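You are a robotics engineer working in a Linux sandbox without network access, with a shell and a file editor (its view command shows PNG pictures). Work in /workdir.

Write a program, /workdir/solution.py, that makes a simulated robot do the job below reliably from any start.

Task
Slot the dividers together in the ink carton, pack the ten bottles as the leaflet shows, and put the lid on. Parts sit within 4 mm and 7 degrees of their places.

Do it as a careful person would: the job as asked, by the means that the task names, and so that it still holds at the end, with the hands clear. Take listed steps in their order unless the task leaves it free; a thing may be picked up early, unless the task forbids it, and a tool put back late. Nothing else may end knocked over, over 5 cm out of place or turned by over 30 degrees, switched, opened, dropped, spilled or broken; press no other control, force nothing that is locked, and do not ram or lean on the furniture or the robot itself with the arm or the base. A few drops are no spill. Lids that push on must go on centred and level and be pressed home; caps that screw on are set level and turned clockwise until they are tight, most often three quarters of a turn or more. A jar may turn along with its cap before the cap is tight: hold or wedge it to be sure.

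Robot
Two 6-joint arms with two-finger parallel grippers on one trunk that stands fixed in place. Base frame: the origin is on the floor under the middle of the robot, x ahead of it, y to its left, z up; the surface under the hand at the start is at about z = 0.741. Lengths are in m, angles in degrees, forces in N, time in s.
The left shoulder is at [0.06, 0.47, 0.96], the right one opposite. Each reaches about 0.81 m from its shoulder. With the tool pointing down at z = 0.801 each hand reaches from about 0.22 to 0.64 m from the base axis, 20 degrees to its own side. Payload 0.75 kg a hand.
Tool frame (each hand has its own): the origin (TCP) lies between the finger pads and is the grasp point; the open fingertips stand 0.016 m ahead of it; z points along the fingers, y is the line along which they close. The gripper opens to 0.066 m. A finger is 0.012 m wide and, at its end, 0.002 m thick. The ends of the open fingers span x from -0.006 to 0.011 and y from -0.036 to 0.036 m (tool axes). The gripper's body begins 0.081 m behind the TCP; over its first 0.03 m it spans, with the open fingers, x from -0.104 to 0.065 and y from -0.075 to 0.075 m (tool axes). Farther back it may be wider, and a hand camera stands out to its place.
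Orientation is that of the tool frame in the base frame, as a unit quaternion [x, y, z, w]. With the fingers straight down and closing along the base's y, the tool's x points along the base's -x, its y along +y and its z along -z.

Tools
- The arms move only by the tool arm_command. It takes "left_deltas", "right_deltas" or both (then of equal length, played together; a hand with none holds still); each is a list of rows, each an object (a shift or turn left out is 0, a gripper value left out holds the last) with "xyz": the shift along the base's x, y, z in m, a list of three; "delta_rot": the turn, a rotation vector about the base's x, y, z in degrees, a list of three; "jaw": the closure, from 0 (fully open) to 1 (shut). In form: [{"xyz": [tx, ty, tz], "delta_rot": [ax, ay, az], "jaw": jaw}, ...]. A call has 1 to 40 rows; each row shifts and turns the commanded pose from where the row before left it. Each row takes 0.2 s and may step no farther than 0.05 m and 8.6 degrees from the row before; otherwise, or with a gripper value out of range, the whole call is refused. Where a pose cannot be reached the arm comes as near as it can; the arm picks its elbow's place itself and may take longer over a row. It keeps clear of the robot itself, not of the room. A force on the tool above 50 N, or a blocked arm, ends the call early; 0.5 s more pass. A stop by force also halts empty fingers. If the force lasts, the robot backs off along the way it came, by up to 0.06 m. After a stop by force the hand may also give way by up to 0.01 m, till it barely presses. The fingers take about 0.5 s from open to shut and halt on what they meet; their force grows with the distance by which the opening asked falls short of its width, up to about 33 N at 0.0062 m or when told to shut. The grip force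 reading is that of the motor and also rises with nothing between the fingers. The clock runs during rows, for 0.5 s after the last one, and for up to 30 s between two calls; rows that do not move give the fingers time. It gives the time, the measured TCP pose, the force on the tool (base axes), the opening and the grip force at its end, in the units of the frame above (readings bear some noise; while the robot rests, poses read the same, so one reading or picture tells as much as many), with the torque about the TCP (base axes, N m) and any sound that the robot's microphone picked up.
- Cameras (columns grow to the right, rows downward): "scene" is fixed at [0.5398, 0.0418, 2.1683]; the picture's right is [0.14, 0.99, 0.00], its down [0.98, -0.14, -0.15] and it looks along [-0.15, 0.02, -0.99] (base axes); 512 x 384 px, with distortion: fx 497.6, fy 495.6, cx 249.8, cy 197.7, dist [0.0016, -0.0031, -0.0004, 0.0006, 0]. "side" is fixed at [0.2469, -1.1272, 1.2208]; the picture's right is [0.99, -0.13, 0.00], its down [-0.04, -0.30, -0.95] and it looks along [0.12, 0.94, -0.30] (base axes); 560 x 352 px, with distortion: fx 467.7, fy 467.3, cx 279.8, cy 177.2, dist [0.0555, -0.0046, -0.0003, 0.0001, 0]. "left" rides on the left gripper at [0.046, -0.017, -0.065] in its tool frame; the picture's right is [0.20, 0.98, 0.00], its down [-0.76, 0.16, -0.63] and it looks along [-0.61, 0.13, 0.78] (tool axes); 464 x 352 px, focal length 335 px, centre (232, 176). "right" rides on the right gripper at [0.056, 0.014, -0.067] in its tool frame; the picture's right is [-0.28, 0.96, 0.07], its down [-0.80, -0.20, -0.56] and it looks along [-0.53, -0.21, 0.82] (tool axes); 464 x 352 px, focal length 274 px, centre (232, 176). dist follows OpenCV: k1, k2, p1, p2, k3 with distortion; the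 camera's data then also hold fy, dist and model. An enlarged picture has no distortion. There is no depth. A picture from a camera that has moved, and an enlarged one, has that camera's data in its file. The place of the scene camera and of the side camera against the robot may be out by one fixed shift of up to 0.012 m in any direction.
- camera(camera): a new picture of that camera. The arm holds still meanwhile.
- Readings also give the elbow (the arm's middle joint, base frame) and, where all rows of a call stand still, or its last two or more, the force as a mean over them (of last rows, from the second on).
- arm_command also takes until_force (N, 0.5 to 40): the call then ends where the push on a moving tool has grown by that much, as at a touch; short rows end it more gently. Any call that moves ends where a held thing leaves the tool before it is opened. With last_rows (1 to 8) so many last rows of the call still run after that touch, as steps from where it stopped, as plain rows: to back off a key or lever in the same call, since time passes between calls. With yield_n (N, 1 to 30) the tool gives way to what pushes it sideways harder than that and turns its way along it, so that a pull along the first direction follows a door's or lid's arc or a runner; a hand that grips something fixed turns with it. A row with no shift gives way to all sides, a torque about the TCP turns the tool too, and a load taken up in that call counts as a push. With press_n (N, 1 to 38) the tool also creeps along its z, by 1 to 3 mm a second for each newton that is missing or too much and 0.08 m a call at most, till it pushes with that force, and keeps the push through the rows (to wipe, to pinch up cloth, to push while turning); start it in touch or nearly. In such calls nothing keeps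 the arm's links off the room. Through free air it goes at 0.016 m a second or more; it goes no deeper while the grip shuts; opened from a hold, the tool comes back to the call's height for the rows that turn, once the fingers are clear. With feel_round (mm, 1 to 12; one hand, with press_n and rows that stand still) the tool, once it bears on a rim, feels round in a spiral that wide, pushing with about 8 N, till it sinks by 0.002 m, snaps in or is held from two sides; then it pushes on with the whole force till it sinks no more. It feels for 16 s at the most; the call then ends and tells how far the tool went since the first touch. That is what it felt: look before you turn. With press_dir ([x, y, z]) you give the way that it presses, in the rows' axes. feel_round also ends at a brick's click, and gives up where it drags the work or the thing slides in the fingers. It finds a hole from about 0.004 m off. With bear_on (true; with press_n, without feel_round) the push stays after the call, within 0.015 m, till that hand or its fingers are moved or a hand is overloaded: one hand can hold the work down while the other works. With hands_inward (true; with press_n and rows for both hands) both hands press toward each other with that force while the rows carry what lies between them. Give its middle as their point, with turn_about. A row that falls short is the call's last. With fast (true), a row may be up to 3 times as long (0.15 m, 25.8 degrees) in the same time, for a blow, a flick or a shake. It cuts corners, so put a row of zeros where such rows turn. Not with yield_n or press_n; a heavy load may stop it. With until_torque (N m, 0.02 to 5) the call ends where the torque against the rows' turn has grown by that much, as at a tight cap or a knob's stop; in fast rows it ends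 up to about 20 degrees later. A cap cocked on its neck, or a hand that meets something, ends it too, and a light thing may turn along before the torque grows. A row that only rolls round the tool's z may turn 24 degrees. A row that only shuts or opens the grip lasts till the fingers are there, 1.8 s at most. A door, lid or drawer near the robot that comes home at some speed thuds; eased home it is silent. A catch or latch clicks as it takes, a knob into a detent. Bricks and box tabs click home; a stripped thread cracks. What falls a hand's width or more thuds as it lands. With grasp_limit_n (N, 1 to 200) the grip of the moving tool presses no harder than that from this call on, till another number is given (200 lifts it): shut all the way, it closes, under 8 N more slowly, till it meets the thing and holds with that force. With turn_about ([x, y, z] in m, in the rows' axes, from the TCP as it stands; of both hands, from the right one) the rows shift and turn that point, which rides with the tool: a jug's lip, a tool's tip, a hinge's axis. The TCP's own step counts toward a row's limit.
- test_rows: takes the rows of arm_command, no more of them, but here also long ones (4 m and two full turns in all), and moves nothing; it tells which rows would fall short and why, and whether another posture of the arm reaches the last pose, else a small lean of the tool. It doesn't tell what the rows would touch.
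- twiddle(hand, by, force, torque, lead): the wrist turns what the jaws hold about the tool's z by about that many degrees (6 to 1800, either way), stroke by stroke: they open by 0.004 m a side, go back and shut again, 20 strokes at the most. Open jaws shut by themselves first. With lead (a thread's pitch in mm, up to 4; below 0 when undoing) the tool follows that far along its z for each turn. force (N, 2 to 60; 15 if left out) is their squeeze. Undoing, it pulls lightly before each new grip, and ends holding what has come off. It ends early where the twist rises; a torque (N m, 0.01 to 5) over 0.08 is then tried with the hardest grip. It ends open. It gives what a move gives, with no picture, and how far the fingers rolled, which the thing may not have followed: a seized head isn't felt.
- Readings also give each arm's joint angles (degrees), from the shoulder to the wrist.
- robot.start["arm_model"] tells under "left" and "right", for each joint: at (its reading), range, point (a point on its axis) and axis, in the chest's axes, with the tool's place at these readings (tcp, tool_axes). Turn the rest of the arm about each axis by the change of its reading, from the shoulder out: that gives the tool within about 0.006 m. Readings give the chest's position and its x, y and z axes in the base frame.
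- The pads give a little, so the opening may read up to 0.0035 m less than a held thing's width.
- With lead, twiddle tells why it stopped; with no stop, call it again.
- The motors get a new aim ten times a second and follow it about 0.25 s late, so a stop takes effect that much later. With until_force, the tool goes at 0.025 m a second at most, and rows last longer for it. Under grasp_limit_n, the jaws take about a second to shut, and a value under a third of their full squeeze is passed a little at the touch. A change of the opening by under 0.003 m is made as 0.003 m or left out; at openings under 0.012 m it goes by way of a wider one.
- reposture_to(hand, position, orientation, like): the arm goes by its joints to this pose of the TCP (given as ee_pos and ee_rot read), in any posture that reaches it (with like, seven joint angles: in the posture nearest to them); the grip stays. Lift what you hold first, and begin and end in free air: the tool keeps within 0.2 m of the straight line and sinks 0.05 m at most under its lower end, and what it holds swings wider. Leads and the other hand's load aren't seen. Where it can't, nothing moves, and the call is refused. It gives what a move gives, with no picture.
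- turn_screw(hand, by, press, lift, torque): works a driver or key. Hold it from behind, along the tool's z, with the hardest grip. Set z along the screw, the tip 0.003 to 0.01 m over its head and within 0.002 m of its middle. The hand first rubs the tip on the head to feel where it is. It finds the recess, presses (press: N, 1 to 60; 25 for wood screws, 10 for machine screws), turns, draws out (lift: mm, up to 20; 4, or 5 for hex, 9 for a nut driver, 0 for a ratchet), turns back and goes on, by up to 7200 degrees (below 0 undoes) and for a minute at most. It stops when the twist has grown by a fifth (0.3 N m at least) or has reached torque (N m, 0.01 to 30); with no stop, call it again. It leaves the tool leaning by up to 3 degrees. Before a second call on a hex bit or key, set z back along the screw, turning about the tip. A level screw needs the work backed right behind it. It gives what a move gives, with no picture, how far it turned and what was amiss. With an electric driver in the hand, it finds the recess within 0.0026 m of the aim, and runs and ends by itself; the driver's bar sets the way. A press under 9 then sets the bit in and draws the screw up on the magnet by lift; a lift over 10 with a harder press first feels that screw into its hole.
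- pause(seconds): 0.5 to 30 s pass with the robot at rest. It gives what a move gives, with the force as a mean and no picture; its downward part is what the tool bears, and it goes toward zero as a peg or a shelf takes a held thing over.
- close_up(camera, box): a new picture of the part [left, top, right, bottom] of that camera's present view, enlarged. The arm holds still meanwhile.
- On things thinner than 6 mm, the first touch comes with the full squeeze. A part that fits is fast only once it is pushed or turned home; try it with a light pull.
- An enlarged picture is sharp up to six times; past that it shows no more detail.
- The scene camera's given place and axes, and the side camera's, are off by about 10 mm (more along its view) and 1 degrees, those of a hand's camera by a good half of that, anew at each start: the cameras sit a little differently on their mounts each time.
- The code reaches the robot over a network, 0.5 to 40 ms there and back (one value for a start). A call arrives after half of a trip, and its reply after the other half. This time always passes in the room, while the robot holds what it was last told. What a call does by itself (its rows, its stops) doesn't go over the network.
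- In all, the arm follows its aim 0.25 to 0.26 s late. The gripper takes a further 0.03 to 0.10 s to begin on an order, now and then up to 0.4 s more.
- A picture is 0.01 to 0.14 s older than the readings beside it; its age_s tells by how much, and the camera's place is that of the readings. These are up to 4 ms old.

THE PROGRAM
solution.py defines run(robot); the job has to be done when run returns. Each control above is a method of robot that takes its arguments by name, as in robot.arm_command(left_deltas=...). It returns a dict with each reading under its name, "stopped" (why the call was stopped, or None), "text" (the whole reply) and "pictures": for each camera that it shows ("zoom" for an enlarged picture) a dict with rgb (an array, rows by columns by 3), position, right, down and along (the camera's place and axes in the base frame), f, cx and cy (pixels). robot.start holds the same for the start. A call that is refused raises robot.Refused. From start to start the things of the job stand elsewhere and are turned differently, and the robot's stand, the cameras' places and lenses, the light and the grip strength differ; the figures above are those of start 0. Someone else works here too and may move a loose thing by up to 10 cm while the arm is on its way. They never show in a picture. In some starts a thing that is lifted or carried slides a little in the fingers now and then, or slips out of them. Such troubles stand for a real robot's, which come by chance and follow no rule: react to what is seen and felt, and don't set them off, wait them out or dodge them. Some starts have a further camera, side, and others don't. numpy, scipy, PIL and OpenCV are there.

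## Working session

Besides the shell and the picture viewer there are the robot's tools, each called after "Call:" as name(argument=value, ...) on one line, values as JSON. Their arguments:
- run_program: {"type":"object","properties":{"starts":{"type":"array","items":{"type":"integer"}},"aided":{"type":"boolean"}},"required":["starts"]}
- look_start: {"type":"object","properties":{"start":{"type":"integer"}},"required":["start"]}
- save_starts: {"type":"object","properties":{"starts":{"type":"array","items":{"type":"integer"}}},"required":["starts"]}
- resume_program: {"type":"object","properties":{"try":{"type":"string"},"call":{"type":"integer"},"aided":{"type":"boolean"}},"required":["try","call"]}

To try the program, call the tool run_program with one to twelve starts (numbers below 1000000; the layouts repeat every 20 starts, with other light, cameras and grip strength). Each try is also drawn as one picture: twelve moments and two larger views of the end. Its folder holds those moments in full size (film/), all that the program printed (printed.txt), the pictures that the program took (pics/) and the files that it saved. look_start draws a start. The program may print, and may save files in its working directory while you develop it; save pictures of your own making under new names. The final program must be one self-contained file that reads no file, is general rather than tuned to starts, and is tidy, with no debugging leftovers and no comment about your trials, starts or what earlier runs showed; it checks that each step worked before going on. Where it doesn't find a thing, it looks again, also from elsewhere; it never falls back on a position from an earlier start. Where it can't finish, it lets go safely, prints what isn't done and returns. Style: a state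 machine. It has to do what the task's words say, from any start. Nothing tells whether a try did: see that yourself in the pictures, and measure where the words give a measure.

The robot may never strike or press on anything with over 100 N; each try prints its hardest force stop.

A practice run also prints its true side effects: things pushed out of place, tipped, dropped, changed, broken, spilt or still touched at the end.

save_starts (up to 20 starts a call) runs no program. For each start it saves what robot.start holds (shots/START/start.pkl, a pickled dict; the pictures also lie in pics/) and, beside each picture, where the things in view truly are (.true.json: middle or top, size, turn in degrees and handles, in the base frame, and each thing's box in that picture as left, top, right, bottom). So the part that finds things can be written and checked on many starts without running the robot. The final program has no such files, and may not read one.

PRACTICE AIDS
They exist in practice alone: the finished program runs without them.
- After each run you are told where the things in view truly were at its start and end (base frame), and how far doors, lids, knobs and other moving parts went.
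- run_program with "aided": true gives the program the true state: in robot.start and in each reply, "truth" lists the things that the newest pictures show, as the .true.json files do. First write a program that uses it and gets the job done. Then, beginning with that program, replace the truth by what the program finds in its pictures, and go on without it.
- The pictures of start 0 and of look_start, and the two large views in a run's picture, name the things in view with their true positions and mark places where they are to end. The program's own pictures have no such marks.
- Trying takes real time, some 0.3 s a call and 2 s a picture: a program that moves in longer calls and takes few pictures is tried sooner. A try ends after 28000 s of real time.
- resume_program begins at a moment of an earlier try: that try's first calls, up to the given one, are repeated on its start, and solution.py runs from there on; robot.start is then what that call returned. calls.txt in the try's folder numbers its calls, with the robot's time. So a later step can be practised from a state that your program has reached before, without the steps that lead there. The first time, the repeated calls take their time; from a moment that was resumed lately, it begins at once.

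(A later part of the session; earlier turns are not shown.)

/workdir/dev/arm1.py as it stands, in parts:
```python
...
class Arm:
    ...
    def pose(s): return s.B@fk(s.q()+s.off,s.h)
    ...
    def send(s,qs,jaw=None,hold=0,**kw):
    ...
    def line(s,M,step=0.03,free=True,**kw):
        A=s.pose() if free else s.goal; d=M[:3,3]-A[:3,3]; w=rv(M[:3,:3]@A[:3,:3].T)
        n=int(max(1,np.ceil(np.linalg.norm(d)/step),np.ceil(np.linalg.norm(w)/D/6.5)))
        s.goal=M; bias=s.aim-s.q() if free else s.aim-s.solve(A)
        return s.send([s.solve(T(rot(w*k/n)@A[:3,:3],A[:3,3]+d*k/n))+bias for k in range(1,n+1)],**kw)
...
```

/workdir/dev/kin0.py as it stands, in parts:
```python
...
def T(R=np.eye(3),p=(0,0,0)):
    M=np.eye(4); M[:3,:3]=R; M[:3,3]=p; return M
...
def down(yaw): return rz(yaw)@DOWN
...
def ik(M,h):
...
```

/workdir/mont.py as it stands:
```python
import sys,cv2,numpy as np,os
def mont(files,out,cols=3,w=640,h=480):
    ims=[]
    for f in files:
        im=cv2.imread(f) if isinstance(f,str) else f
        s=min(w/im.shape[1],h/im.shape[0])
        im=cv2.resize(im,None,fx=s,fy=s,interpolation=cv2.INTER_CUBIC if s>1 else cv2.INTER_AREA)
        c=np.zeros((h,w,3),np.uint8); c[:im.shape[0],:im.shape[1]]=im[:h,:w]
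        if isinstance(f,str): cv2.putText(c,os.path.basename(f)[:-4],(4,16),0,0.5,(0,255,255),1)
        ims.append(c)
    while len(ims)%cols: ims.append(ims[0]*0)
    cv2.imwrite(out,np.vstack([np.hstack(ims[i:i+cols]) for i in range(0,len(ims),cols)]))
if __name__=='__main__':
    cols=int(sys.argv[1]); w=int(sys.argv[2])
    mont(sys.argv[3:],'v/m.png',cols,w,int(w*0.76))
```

View /workdir/v/m.png

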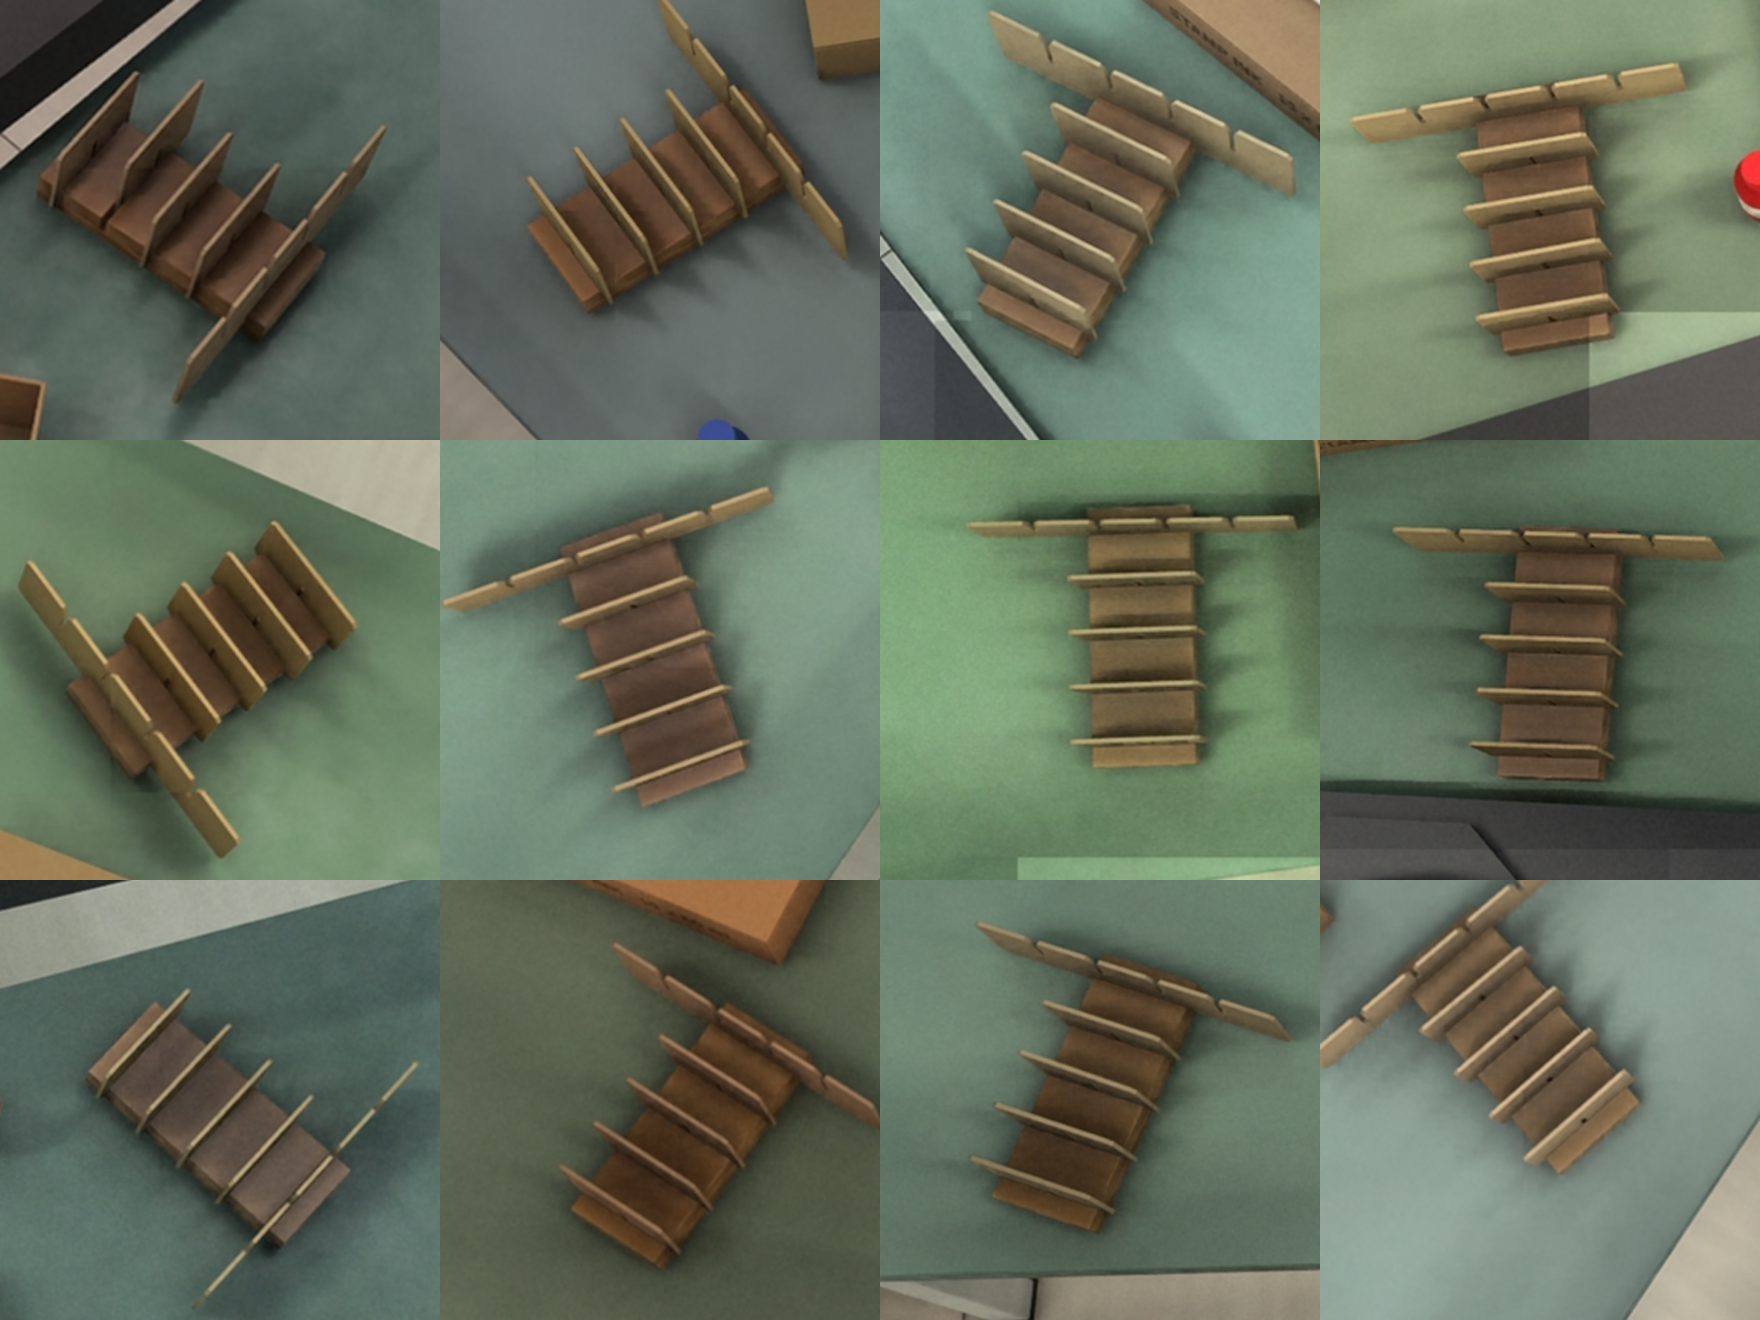

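```bash
cd /workdir && cat > solution.py <<'E'
import sys,pickle; sys.path.insert(0,'/workdir/dev')
from arm1 import *
def zoom(robot,cam,p,size):
    c=robot.start['pictures'][cam]; d=np.array(p)-c['position']; z=d@c['along']
    u=c['cx']+c['f']*(d@c['right'])/z; v=c['cy']+c['f']*(d@c['down'])/z; w=size*c['f']/z/2
    return robot.close_up(camera=cam,box=[int(u-w),max(0,int(v-w*.62)),int(u+w),int(v+w*.62)])['pictures']['zoom']
def run(robot):
    L=Arm(robot,'left',[-0.49,-0.3,0.03,1.6,-1.14,-1.32],[-3.58,-1.65,0.31],[0.18,0.31])
    R=Arm(robot,'right',[-1.05,-0.51,-0.41,3.65,3.38,-2.4],[9.78,-3.99,-1.49],[0.35,0.59])
    q=ik(T(down(0.9),[0.22,0.68,1.03]),'left'); q0=L.aim; L.send([q0+(q-q0)*k/22 for k in range(1,23)])
    out=[]
    for yaw,jaw in ((-10,0),(80,0),(80,1),(35,1),(-10,1)):
        R.line(T(down(yaw*D),[0.40,0.0,0.875]),jaw=jaw,hold=4); P=R.pose()
        out.append((P,R.r['right_finger_gap'],zoom(robot,'side',P[:3,3]+[0,0,0.10],0.46),zoom(robot,'side',P[:3,3]+[0,0,0.035],0.2),robot.camera(camera='right')['pictures']['right']))
    R.jaw(0)
    a=robot.camera(camera='right'); print([k for k in a if k!='text'])
    b=robot.close_up(camera='right',box=[150,20,266,108]); c=robot.close_up(camera='scene',box=[0,0,512,384])
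    pickle.dump((out,a['pictures'],b['pictures'],c['pictures']),open('grip.pkl','wb'))
E
```

```text
(no output)
```

Call:
run_program(starts=[47], aided=true)

```text
start 47: the program ran to its end; ended at 21 s after 25 calls; force stops 0; side effects: none; picture: runs/011_start47/film.png
truly, at the start (base frame, m): ink carton middle [0.384, 0.141, 0.779], turned -176.0 degrees; long divider middle [0.392, 0.364, 0.784], turned 95.0 degrees; short divider middle [0.253, 0.353, 0.784], turned -85.0 degrees; short divider middle [0.288, 0.356, 0.784], turned 95.0 degrees; short divider middle [0.323, 0.359, 0.784], turned 95.0 degrees; short divider middle [0.358, 0.361, 0.784], turned 95.0 degrees; ink bottle middle [0.601, -0.27, 0.79], turned 102.0 degrees; ink bottle middle [0.472, 0.0, 0.79], turned -147.0 degrees; ink bottle middle [0.472, 0.065, 0.79], turned -117.0 degrees; ink bottle middle [0.321, -0.075, 0.79], turned 113.0 degrees; ink bottle middle [0.453, -0.174, 0.79], turned -71.0 degrees; ink bottle middle [0.42, -0.086, 0.79], turned -148.0 degrees; ink bottle middle [0.448, -0.339, 0.79], turned -113.0 degrees; ink bottle middle [0.426, -0.46, 0.79], turned -124.0 degrees; ink bottle middle [0.33, -0.295, 0.79], turned -139.0 degrees; ink bottle middle [0.573, -0.164, 0.79], turned -62.0 degrees
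truly, at the end (base frame, m): ink carton middle [0.384, 0.141, 0.779], turned -176.0 degrees; long divider middle [0.392, 0.364, 0.784], turned 95.0 degrees; short divider middle [0.253, 0.353, 0.784], turned -85.0 degrees; short divider middle [0.288, 0.356, 0.784], turned 95.0 degrees; short divider middle [0.323, 0.359, 0.784], turned 95.0 degrees; short divider middle [0.358, 0.361, 0.784], turned 95.0 degrees; ink bottle middle [0.601, -0.27, 0.79], turned 102.0 degrees; ink bottle middle [0.472, 0.0, 0.79], turned -147.0 degrees; ink bottle middle [0.472, 0.065, 0.79], turned -117.0 degrees; ink bottle middle [0.321, -0.075, 0.79], turned 113.0 degrees; ink bottle middle [0.453, -0.174, 0.79], turned -71.0 degrees; ink bottle middle [0.42, -0.086, 0.79], turned -148.0 degrees; ink bottle middle [0.448, -0.339, 0.79], turned -113.0 degrees; ink bottle middle [0.426, -0.46, 0.79], turned -124.0 degrees; ink bottle middle [0.33, -0.295, 0.79], turned -139.0 degrees; ink bottle middle [0.573, -0.164, 0.79], turned -62.0 degrees
['stopped', 'taken', 'truth', 'pictures']
```

```bash
cd /workdir && python3 - <<'E'
import pickle,cv2,numpy as np
from mont import mont
out,a,b,c=pickle.load(open('runs/011_start47/grip.pkl','rb'))
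print({k:v for k,v in a['right'].items() if k!='rgb'});print({k:v for k,v in b['zoom'].items() if k!='rgb'});print({k:v for k,v in c['zoom'].items() if k!='rgb'})
ims=[]
for P,g,z1,z2,h in out:
    print(g); ims+=[z1['rgb'][...,::-1].copy()]
ims+=[out[2][3]['rgb'][...,::-1].copy()]
mont(ims,'v/m.png',3,660,415)
# pixel-centre convention
A=a['right'];B=b['zoom'];k=B['f']/A['f']
for off in (0,0.5):
    M=np.array([[k,0,B['cx']-off-k*(A['cx']-off)],[0,k,B['cy']-off-k*(A['cy']-off)]])
    W=cv2.warpAffine(A['rgb'],M,(464,352),flags=cv2.INTER_CUBIC).astype('f4').mean(2); Z=cv2.GaussianBlur(B['rgb'].astype('f4').mean(2),(0,0),2.5)
    print(off,cv2.findTransformECC(W,Z,np.eye(2,3,dtype='f4'),cv2.MOTION_TRANSLATION))
E
```

```text
{'position': array([0.3486, 0.0285, 0.9282]), 'right': array([0.4502, 0.8849, 0.1196]), 'down': array([ 0.6071, -0.4015,  0.6857]), 'along': array([ 0.6548, -0.2361, -0.718 ]), 'f': 301.2, 'cx': 232.0, 'cy': 176.0, 'age_s': 0.024}
{'position': array([0.3486, 0.0285, 0.9282]), 'right': array([0.4502, 0.8849, 0.1196]), 'down': array([ 0.6071, -0.4015,  0.6857]), 'along': array([ 0.6548, -0.2361, -0.718 ]), 'f': 1204.8, 'cx': 328.0, 'cy': 624.0, 'age_s': 0.044}
{'position': array([0.6171, 0.4122, 2.15  ]), 'right': array([-0.8709,  0.4914,  0.    ]), 'down': array([ 0.4685,  0.8303, -0.302 ]), 'along': array([-0.1484, -0.263 , -0.9533]), 'f': 515.0, 'cx': 258.9, 'cy': 199.3, 'age_s': 0.038}
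0.066
0.066
0.0
0.0
0.0
0 (0.9797276734723489, array([[ 1.       ,  0.       ,  0.550959 ],
       [ 0.       ,  1.       , -1.8848484]], dtype=float32))
0.5 (0.9789949953699454, array([[ 1.       ,  0.       , -1.3405211],
       [ 0.       ,  1.       , -3.2219903]], dtype=float32))
```

View /workdir/v/m.png

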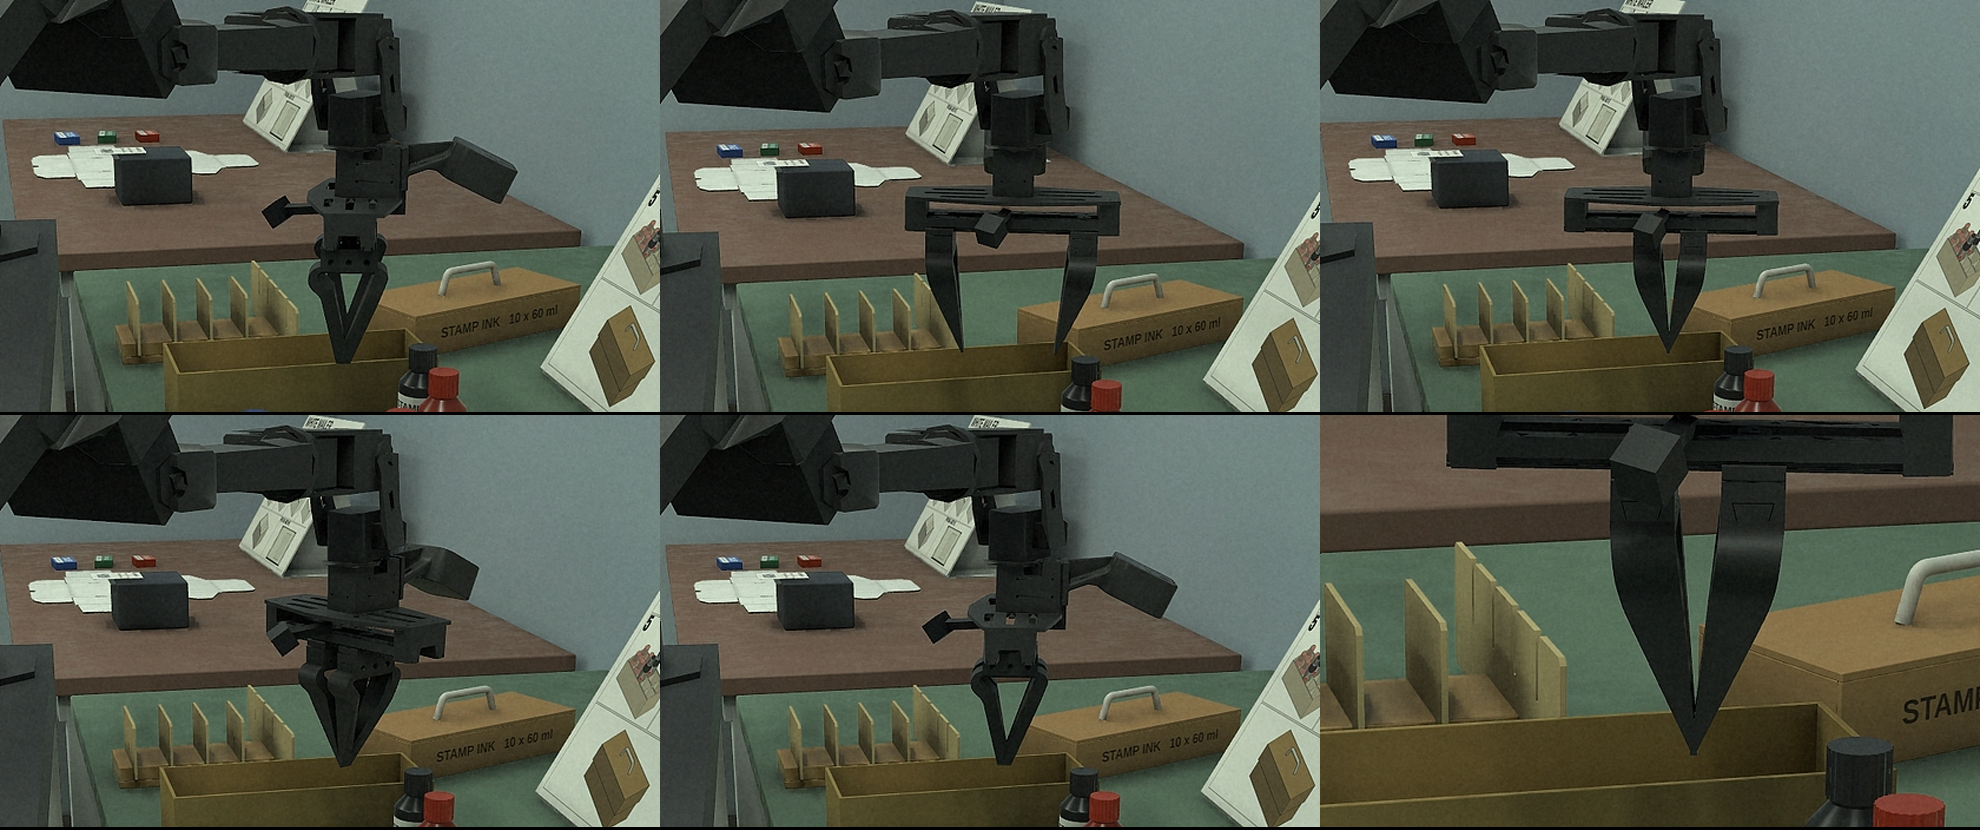

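```bash
cd /workdir && cat > src/10_base.py <<'E'
"""Packs the ink carton: slots the dividers together, puts in the ten bottles, fits the lid.

The parts fit to about a millimetre, while the arms and cameras are off by far more. So every
picture is matched against the outlines of the parts, and the matches feed one Kalman filter that
holds the parts' poses together with the errors of the cameras and the joints. A state machine
(class Job) works from that estimate and checks each step by sight and by feel.

Lengths are in metres and angles in radians; the shapes of the parts are written in millimetres.
A pose is a 4 x 4 matrix.
"""
import itertools
from collections import namedtuple

import cv2
import numpy as np
from numpy.linalg import inv, norm
from scipy.spatial.transform import Rotation

MM = 1e-3
DEG = np.pi / 180


# ------------------------------------------------------------------------------------ geometry

def shift(x=0.0, y=0.0, z=0.0):
    """A pure shift; arrays give a stack of poses."""
    offset = np.stack(np.broadcast_arrays(x, y, z), axis=-1)
    pose = np.tile(np.eye(4), offset.shape[:-1] + (1, 1))
    pose[..., :3, 3] = offset
    return pose


def turn(axis, angle):
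    """A pure turn about "x", "y" or "z"; an array gives a stack of poses."""
    i, j = {"x": (1, 2), "y": (2, 0), "z": (0, 1)}[axis]
    pose = shift(np.zeros(np.shape(angle)))
    pose[..., i, i] = pose[..., j, j] = np.cos(angle)
    pose[..., j, i] = np.sin(angle)
    pose[..., i, j] = -np.sin(angle)
    return pose


def to_pose(step):
    """The pose of a step: a shift and a rotation vector."""
    step = np.asarray(step, float)
    pose = shift(step[..., 0], step[..., 1], step[..., 2])
    pose[..., :3, :3] = Rotation.from_rotvec(step[..., 3:6]).as_matrix()
    return pose


def to_step(pose):
    return np.r_[pose[:3, 3], Rotation.from_matrix(pose[:3, :3]).as_rotvec()]


def step_between(start, end):
    """The shift and rotation vector, in the base's axes, that lead from one pose to another."""
    return np.r_[end[:3, 3] - start[:3, 3], to_step(end @ inv(start))[3:]]


def carry(pose, points):
    """Points (n, 3) of a frame, as seen from outside it."""
    return points @ np.swapaxes(pose[..., :3, :3], -1, -2) + pose[..., None, :3, 3]


def raised(pose, height):
    return shift(z=height) @ pose


def yaw_of(pose):
    return np.arctan2(pose[..., 1, 0], pose[..., 0, 0])


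def tilt_of(pose):
    return np.arccos(np.clip(pose[..., 2, 2], -1, 1))


def unit(vectors):
    return vectors / np.maximum(norm(vectors, axis=-1, keepdims=True), 1e-12)


def ramp(value, zero, one):
    return np.clip((value - zero) / (one - zero), 0, 1)


def grid(*axes):
    """All combinations of the given values, as one flat array for each axis."""
    return [values.ravel() for values in np.meshgrid(*axes, indexing="ij")]


def spread(x, y, z, roll, pitch, yaw):
    """Six sizes that go with a step, given in millimetres and degrees."""
    return np.array([x * MM, y * MM, z * MM, roll * DEG, pitch * DEG, yaw * DEG])


# ---------------------------------------------------------------------------------- kinematics

ELBOW_OFFSET, UPPER_ARM, FOREARM, HAND_LENGTH = 0.05955, 0.3, 0.3, 0.1998
SHOULDERS = {"left": shift(0.06, 0.47, 0.96), "right": shift(0.06, -0.47, 0.96)}
POINTING_DOWN = turn("y", np.pi)


def joint_frames(q):
    """The frames of the six joints and of the tool, seen from the shoulder."""
    frames = [turn("z", q[..., 0])]
    for link in (turn("y", q[..., 1]),
                 shift(ELBOW_OFFSET, 0, UPPER_ARM) @ turn("y", q[..., 2] - np.pi / 2),
                 shift(FOREARM) @ turn("x", q[..., 3]),
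                 turn("y", q[..., 4]),
                 turn("x", q[..., 5]),
                 shift(HAND_LENGTH) @ turn("y", np.pi / 2)):
        frames.append(frames[-1] @ link)
    return frames


def joint_twists(frames):
    """For each joint a column: the velocity that it gives the origin, and its axis."""
    axes = np.array([frame[:3, k] for frame, k in zip(frames, (2, 1, 1, 0, 1, 0))])
    points = np.array([frame[:3, 3] for frame in frames[:6]])
    return np.hstack([np.cross(points, axes), axes]).T


def joints_for(tool):
    """Joint angles for tool poses seen from the shoulder; NaN where out of reach."""
    x, y, z = np.moveaxis(tool[..., :3, 3] - HAND_LENGTH * tool[..., :3, 2], -1, 0)
    upper, crank = np.hypot(ELBOW_OFFSET, UPPER_ARM), np.arctan2(ELBOW_OFFSET, UPPER_ARM)
    span = np.sqrt(x * x + y * y + z * z)
    with np.errstate(invalid="ignore"):
        rise = np.arccos((upper ** 2 + span ** 2 - FOREARM ** 2) / (2 * upper * span))
        bend = np.arccos((upper ** 2 + FOREARM ** 2 - span ** 2) / (2 * upper * FOREARM))
    waist = np.arctan2(y, x)
    shoulder = np.pi / 2 - np.arctan2(z, np.hypot(x, y)) - rise - crank
    elbow = np.pi - bend + crank
    wrist = turn("y", np.pi / 2 - shoulder - elbow) @ turn("z", -waist) @ tool @ turn("y", -np.pi / 2)
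    return np.stack([waist, shoulder, elbow,
                     np.arctan2(wrist[..., 1, 0], -wrist[..., 2, 0]),
                     np.arccos(np.clip(wrist[..., 0, 0], -1, 1)),
                     np.arctan2(wrist[..., 0, 1], wrist[..., 0, 2])], axis=-1)


# ------------------------------------------------------------------------------- the estimate

class Belief:
    """A joint Gaussian estimate of everything that is only roughly known."""

    def __init__(self):
        self.mean = np.zeros(0)
        self.cov = np.zeros((0, 0))

    def add(self, sigma):
        """Adds unknowns with mean zero and returns their place in the state."""
        span = slice(len(self.mean), len(self.mean) + len(sigma))
        self.mean = np.pad(self.mean, (0, len(sigma)))
        self.cov = np.pad(self.cov, (0, len(sigma)))
        self.loosen(span, sigma)
        return span

    def loosen(self, span, sigma):
        self.cov[span, span] += np.diag(np.square(sigma))

    def reset(self, span, sigma):
        self.mean[span] = self.cov[span, :] = self.cov[:, span] = 0
        self.loosen(span, sigma)

    def absorb(self, model, info, pull):
        """Iterated Kalman update with the likelihood exp(pull . m - m . info . m / 2).

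        model() gives m and its Jacobian at the present mean.
        """
        start = self.mean.copy()
        for _ in range(3):
            value, jacobian = model()
            cross = self.cov @ jacobian.T
            gain = cross @ inv(np.eye(len(value)) + info @ jacobian @ cross)
            self.mean = start + gain @ (pull + info @ (jacobian @ (self.mean - start) - value))
        cov = self.cov - gain @ info @ cross.T
        self.cov = (cov + cov.T) / 2


class Frame:
    """A pose in the estimate: a nominal pose on a parent frame, followed by an unknown step."""

    def __init__(self, belief, parent, nominal, sigma):
        self.belief, self.parent, self.nominal = belief, parent, nominal
        self.span = belief.add(sigma)

    def put(self, parent, nominal, sigma):
        """Forgets what was known and starts afresh on this parent."""
        self.parent, self.nominal = parent, nominal
        self.belief.reset(self.span, sigma)

    def hand_over(self, parent, sigma):
        """Stays where it is, but rides with another parent from now on."""
        self.put(parent, inv(parent.pose) @ self.pose, sigma)

    def loosen(self, sigma):
        self.belief.loosen(self.span, sigma)

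    @property
    def local(self):
        return self.nominal @ to_pose(self.belief.mean[self.span])

    @property
    def pose(self):
        return self.parent.pose @ self.local if self.parent else self.local

    def linearise(self):
        """The pose, and its twist in the base frame for each unknown of the estimate."""
        base, twists = (self.parent.linearise() if self.parent
                        else (np.eye(4), np.zeros((6, len(self.belief.mean)))))
        pose, axes = base @ self.local, (base @ self.nominal)[:3, :3]
        twists[:, self.span] = np.block([[axes, np.cross(pose[:3, 3], axes.T).T],
                                         [np.zeros((3, 3)), axes]])
        return pose, twists


class ToolFrame:
    """A hand's true pose: the joint readings, each with an unknown offset, from the shoulder."""

    OFFSETS = np.array([0.8, 0.5, 0.5, 3.0, 3.0, 2.0]) * DEG

    def __init__(self, belief, shoulder):
        self.belief, self.shoulder = belief, shoulder
        self.span = belief.add(self.OFFSETS)
        self.reading = np.zeros(6)

    def frames_at(self, reading):
        shoulder = self.shoulder.pose
        return [shoulder @ frame for frame in joint_frames(reading + self.belief.mean[self.span])]

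    def reading_for(self, pose):
        return joints_for(inv(self.shoulder.pose) @ pose) - self.belief.mean[self.span]

    @property
    def pose(self):
        return self.frames_at(self.reading)[-1]

    def linearise(self):
        twists, frames = self.shoulder.linearise()[1], self.frames_at(self.reading)
        twists[:, self.span] = joint_twists(frames)
        return frames[-1], twists


def own_steps(pose, twists):
    """Twists in the base frame, written as steps of a frame at that pose."""
    back = pose[:3, :3].T
    return np.vstack([back @ (twists[:3] + np.cross(twists[3:].T, pose[:3, 3]).T), back @ twists[3:]])


def root_of(cov):
    values, vectors = np.linalg.eigh(cov)
    return vectors * np.sqrt(np.maximum(values, 0))
E
python3 - <<'E'
import cv2,numpy as np,json
im=cv2.imread('/workdir/runs/003_start13/pics/001_zoom.png'); print(im.shape, open('/workdir/runs/003_start13/pics/001_zoom.json').read())
g=(im.min(2)>130).astype('u1'); g=cv2.morphologyEx(g,cv2.MORPH_CLOSE,np.ones((5,5),'u1'))
c=max(cv2.findContours(g,cv2.RETR_EXTERNAL,cv2.CHAIN_APPROX_NONE)[0],key=cv2.contourArea)
q=cv2.approxPolyDP(cv2.convexHull(c),6,True)[:,0].astype(float); print(q)
J=json.load(open('/workdir/runs/003_start13/pics/001_zoom.json'))
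from scipy.optimize import least_squares
from scipy.spatial.transform import Rotation as Ro
tz=json.load(open('/workdir/shots/13/pics/000_scene.true.json'))['things'][0]['foot_top_z'][0]
s=q.sum(1); d=q[:,0]-q[:,1]; q=np.array([q[d.argmin()],q[s.argmax()],q[d.argmax()],q[s.argmin()]])+0.5
R=np.array([J['right'],J['down'],J['along']])
def res(p):
    x,y,yaw,t,W,H=p
    P=np.array([[0,W/2,0],[0,-W/2,0],[H*np.sin(t),-W/2,H*np.cos(t)],[H*np.sin(t),W/2,H*np.cos(t)]])
    P=(Ro.from_euler('z',yaw).apply(P)+[x,y,tz+0.002]-J['position'])@R.T
    return (P[:,:2]/P[:,2:]*J['f']+[J['cx'],J['cy']]-q).ravel()
r=least_squares(res,[0.6,0,0,0.5,0.4,0.3]); print(r.x,np.degrees(r.x[2:4]),r.fun)
W,H=r.x[4:]*2000
out=cv2.warpPerspective(im,cv2.getPerspectiveTransform(q.astype('f4'),np.array([[0,H],[W,H],[W,0],[0,0]],'f4')),(int(W),int(H)))
cv2.imwrite('/workdir/v/m.png',out)
E
```

```text
(384, 512, 3) {"position": [-0.0621, -0.0962, 2.2315], "right": [0.1294, -0.9916, 0.0], "down": [-0.9516, -0.1242, -0.2812], "along": [0.2789, 0.0364, -0.9596], "f": 1513.8, "cx": 182.6, "cy": 531.5, "age_s": 0.09}
[[488.  40.]
 [447. 323.]
 [ 31. 331.]
 [  7.  47.]]
[ 0.60016383 -0.07205314  0.14629412  0.51848504  0.44104966  0.31905992] [ 8.38203584 29.70700455] [ 1.48930381 -0.85652012  0.7722025   0.82170355 -0.65431344  0.0589912
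 -1.29549437 -0.02798564]
```

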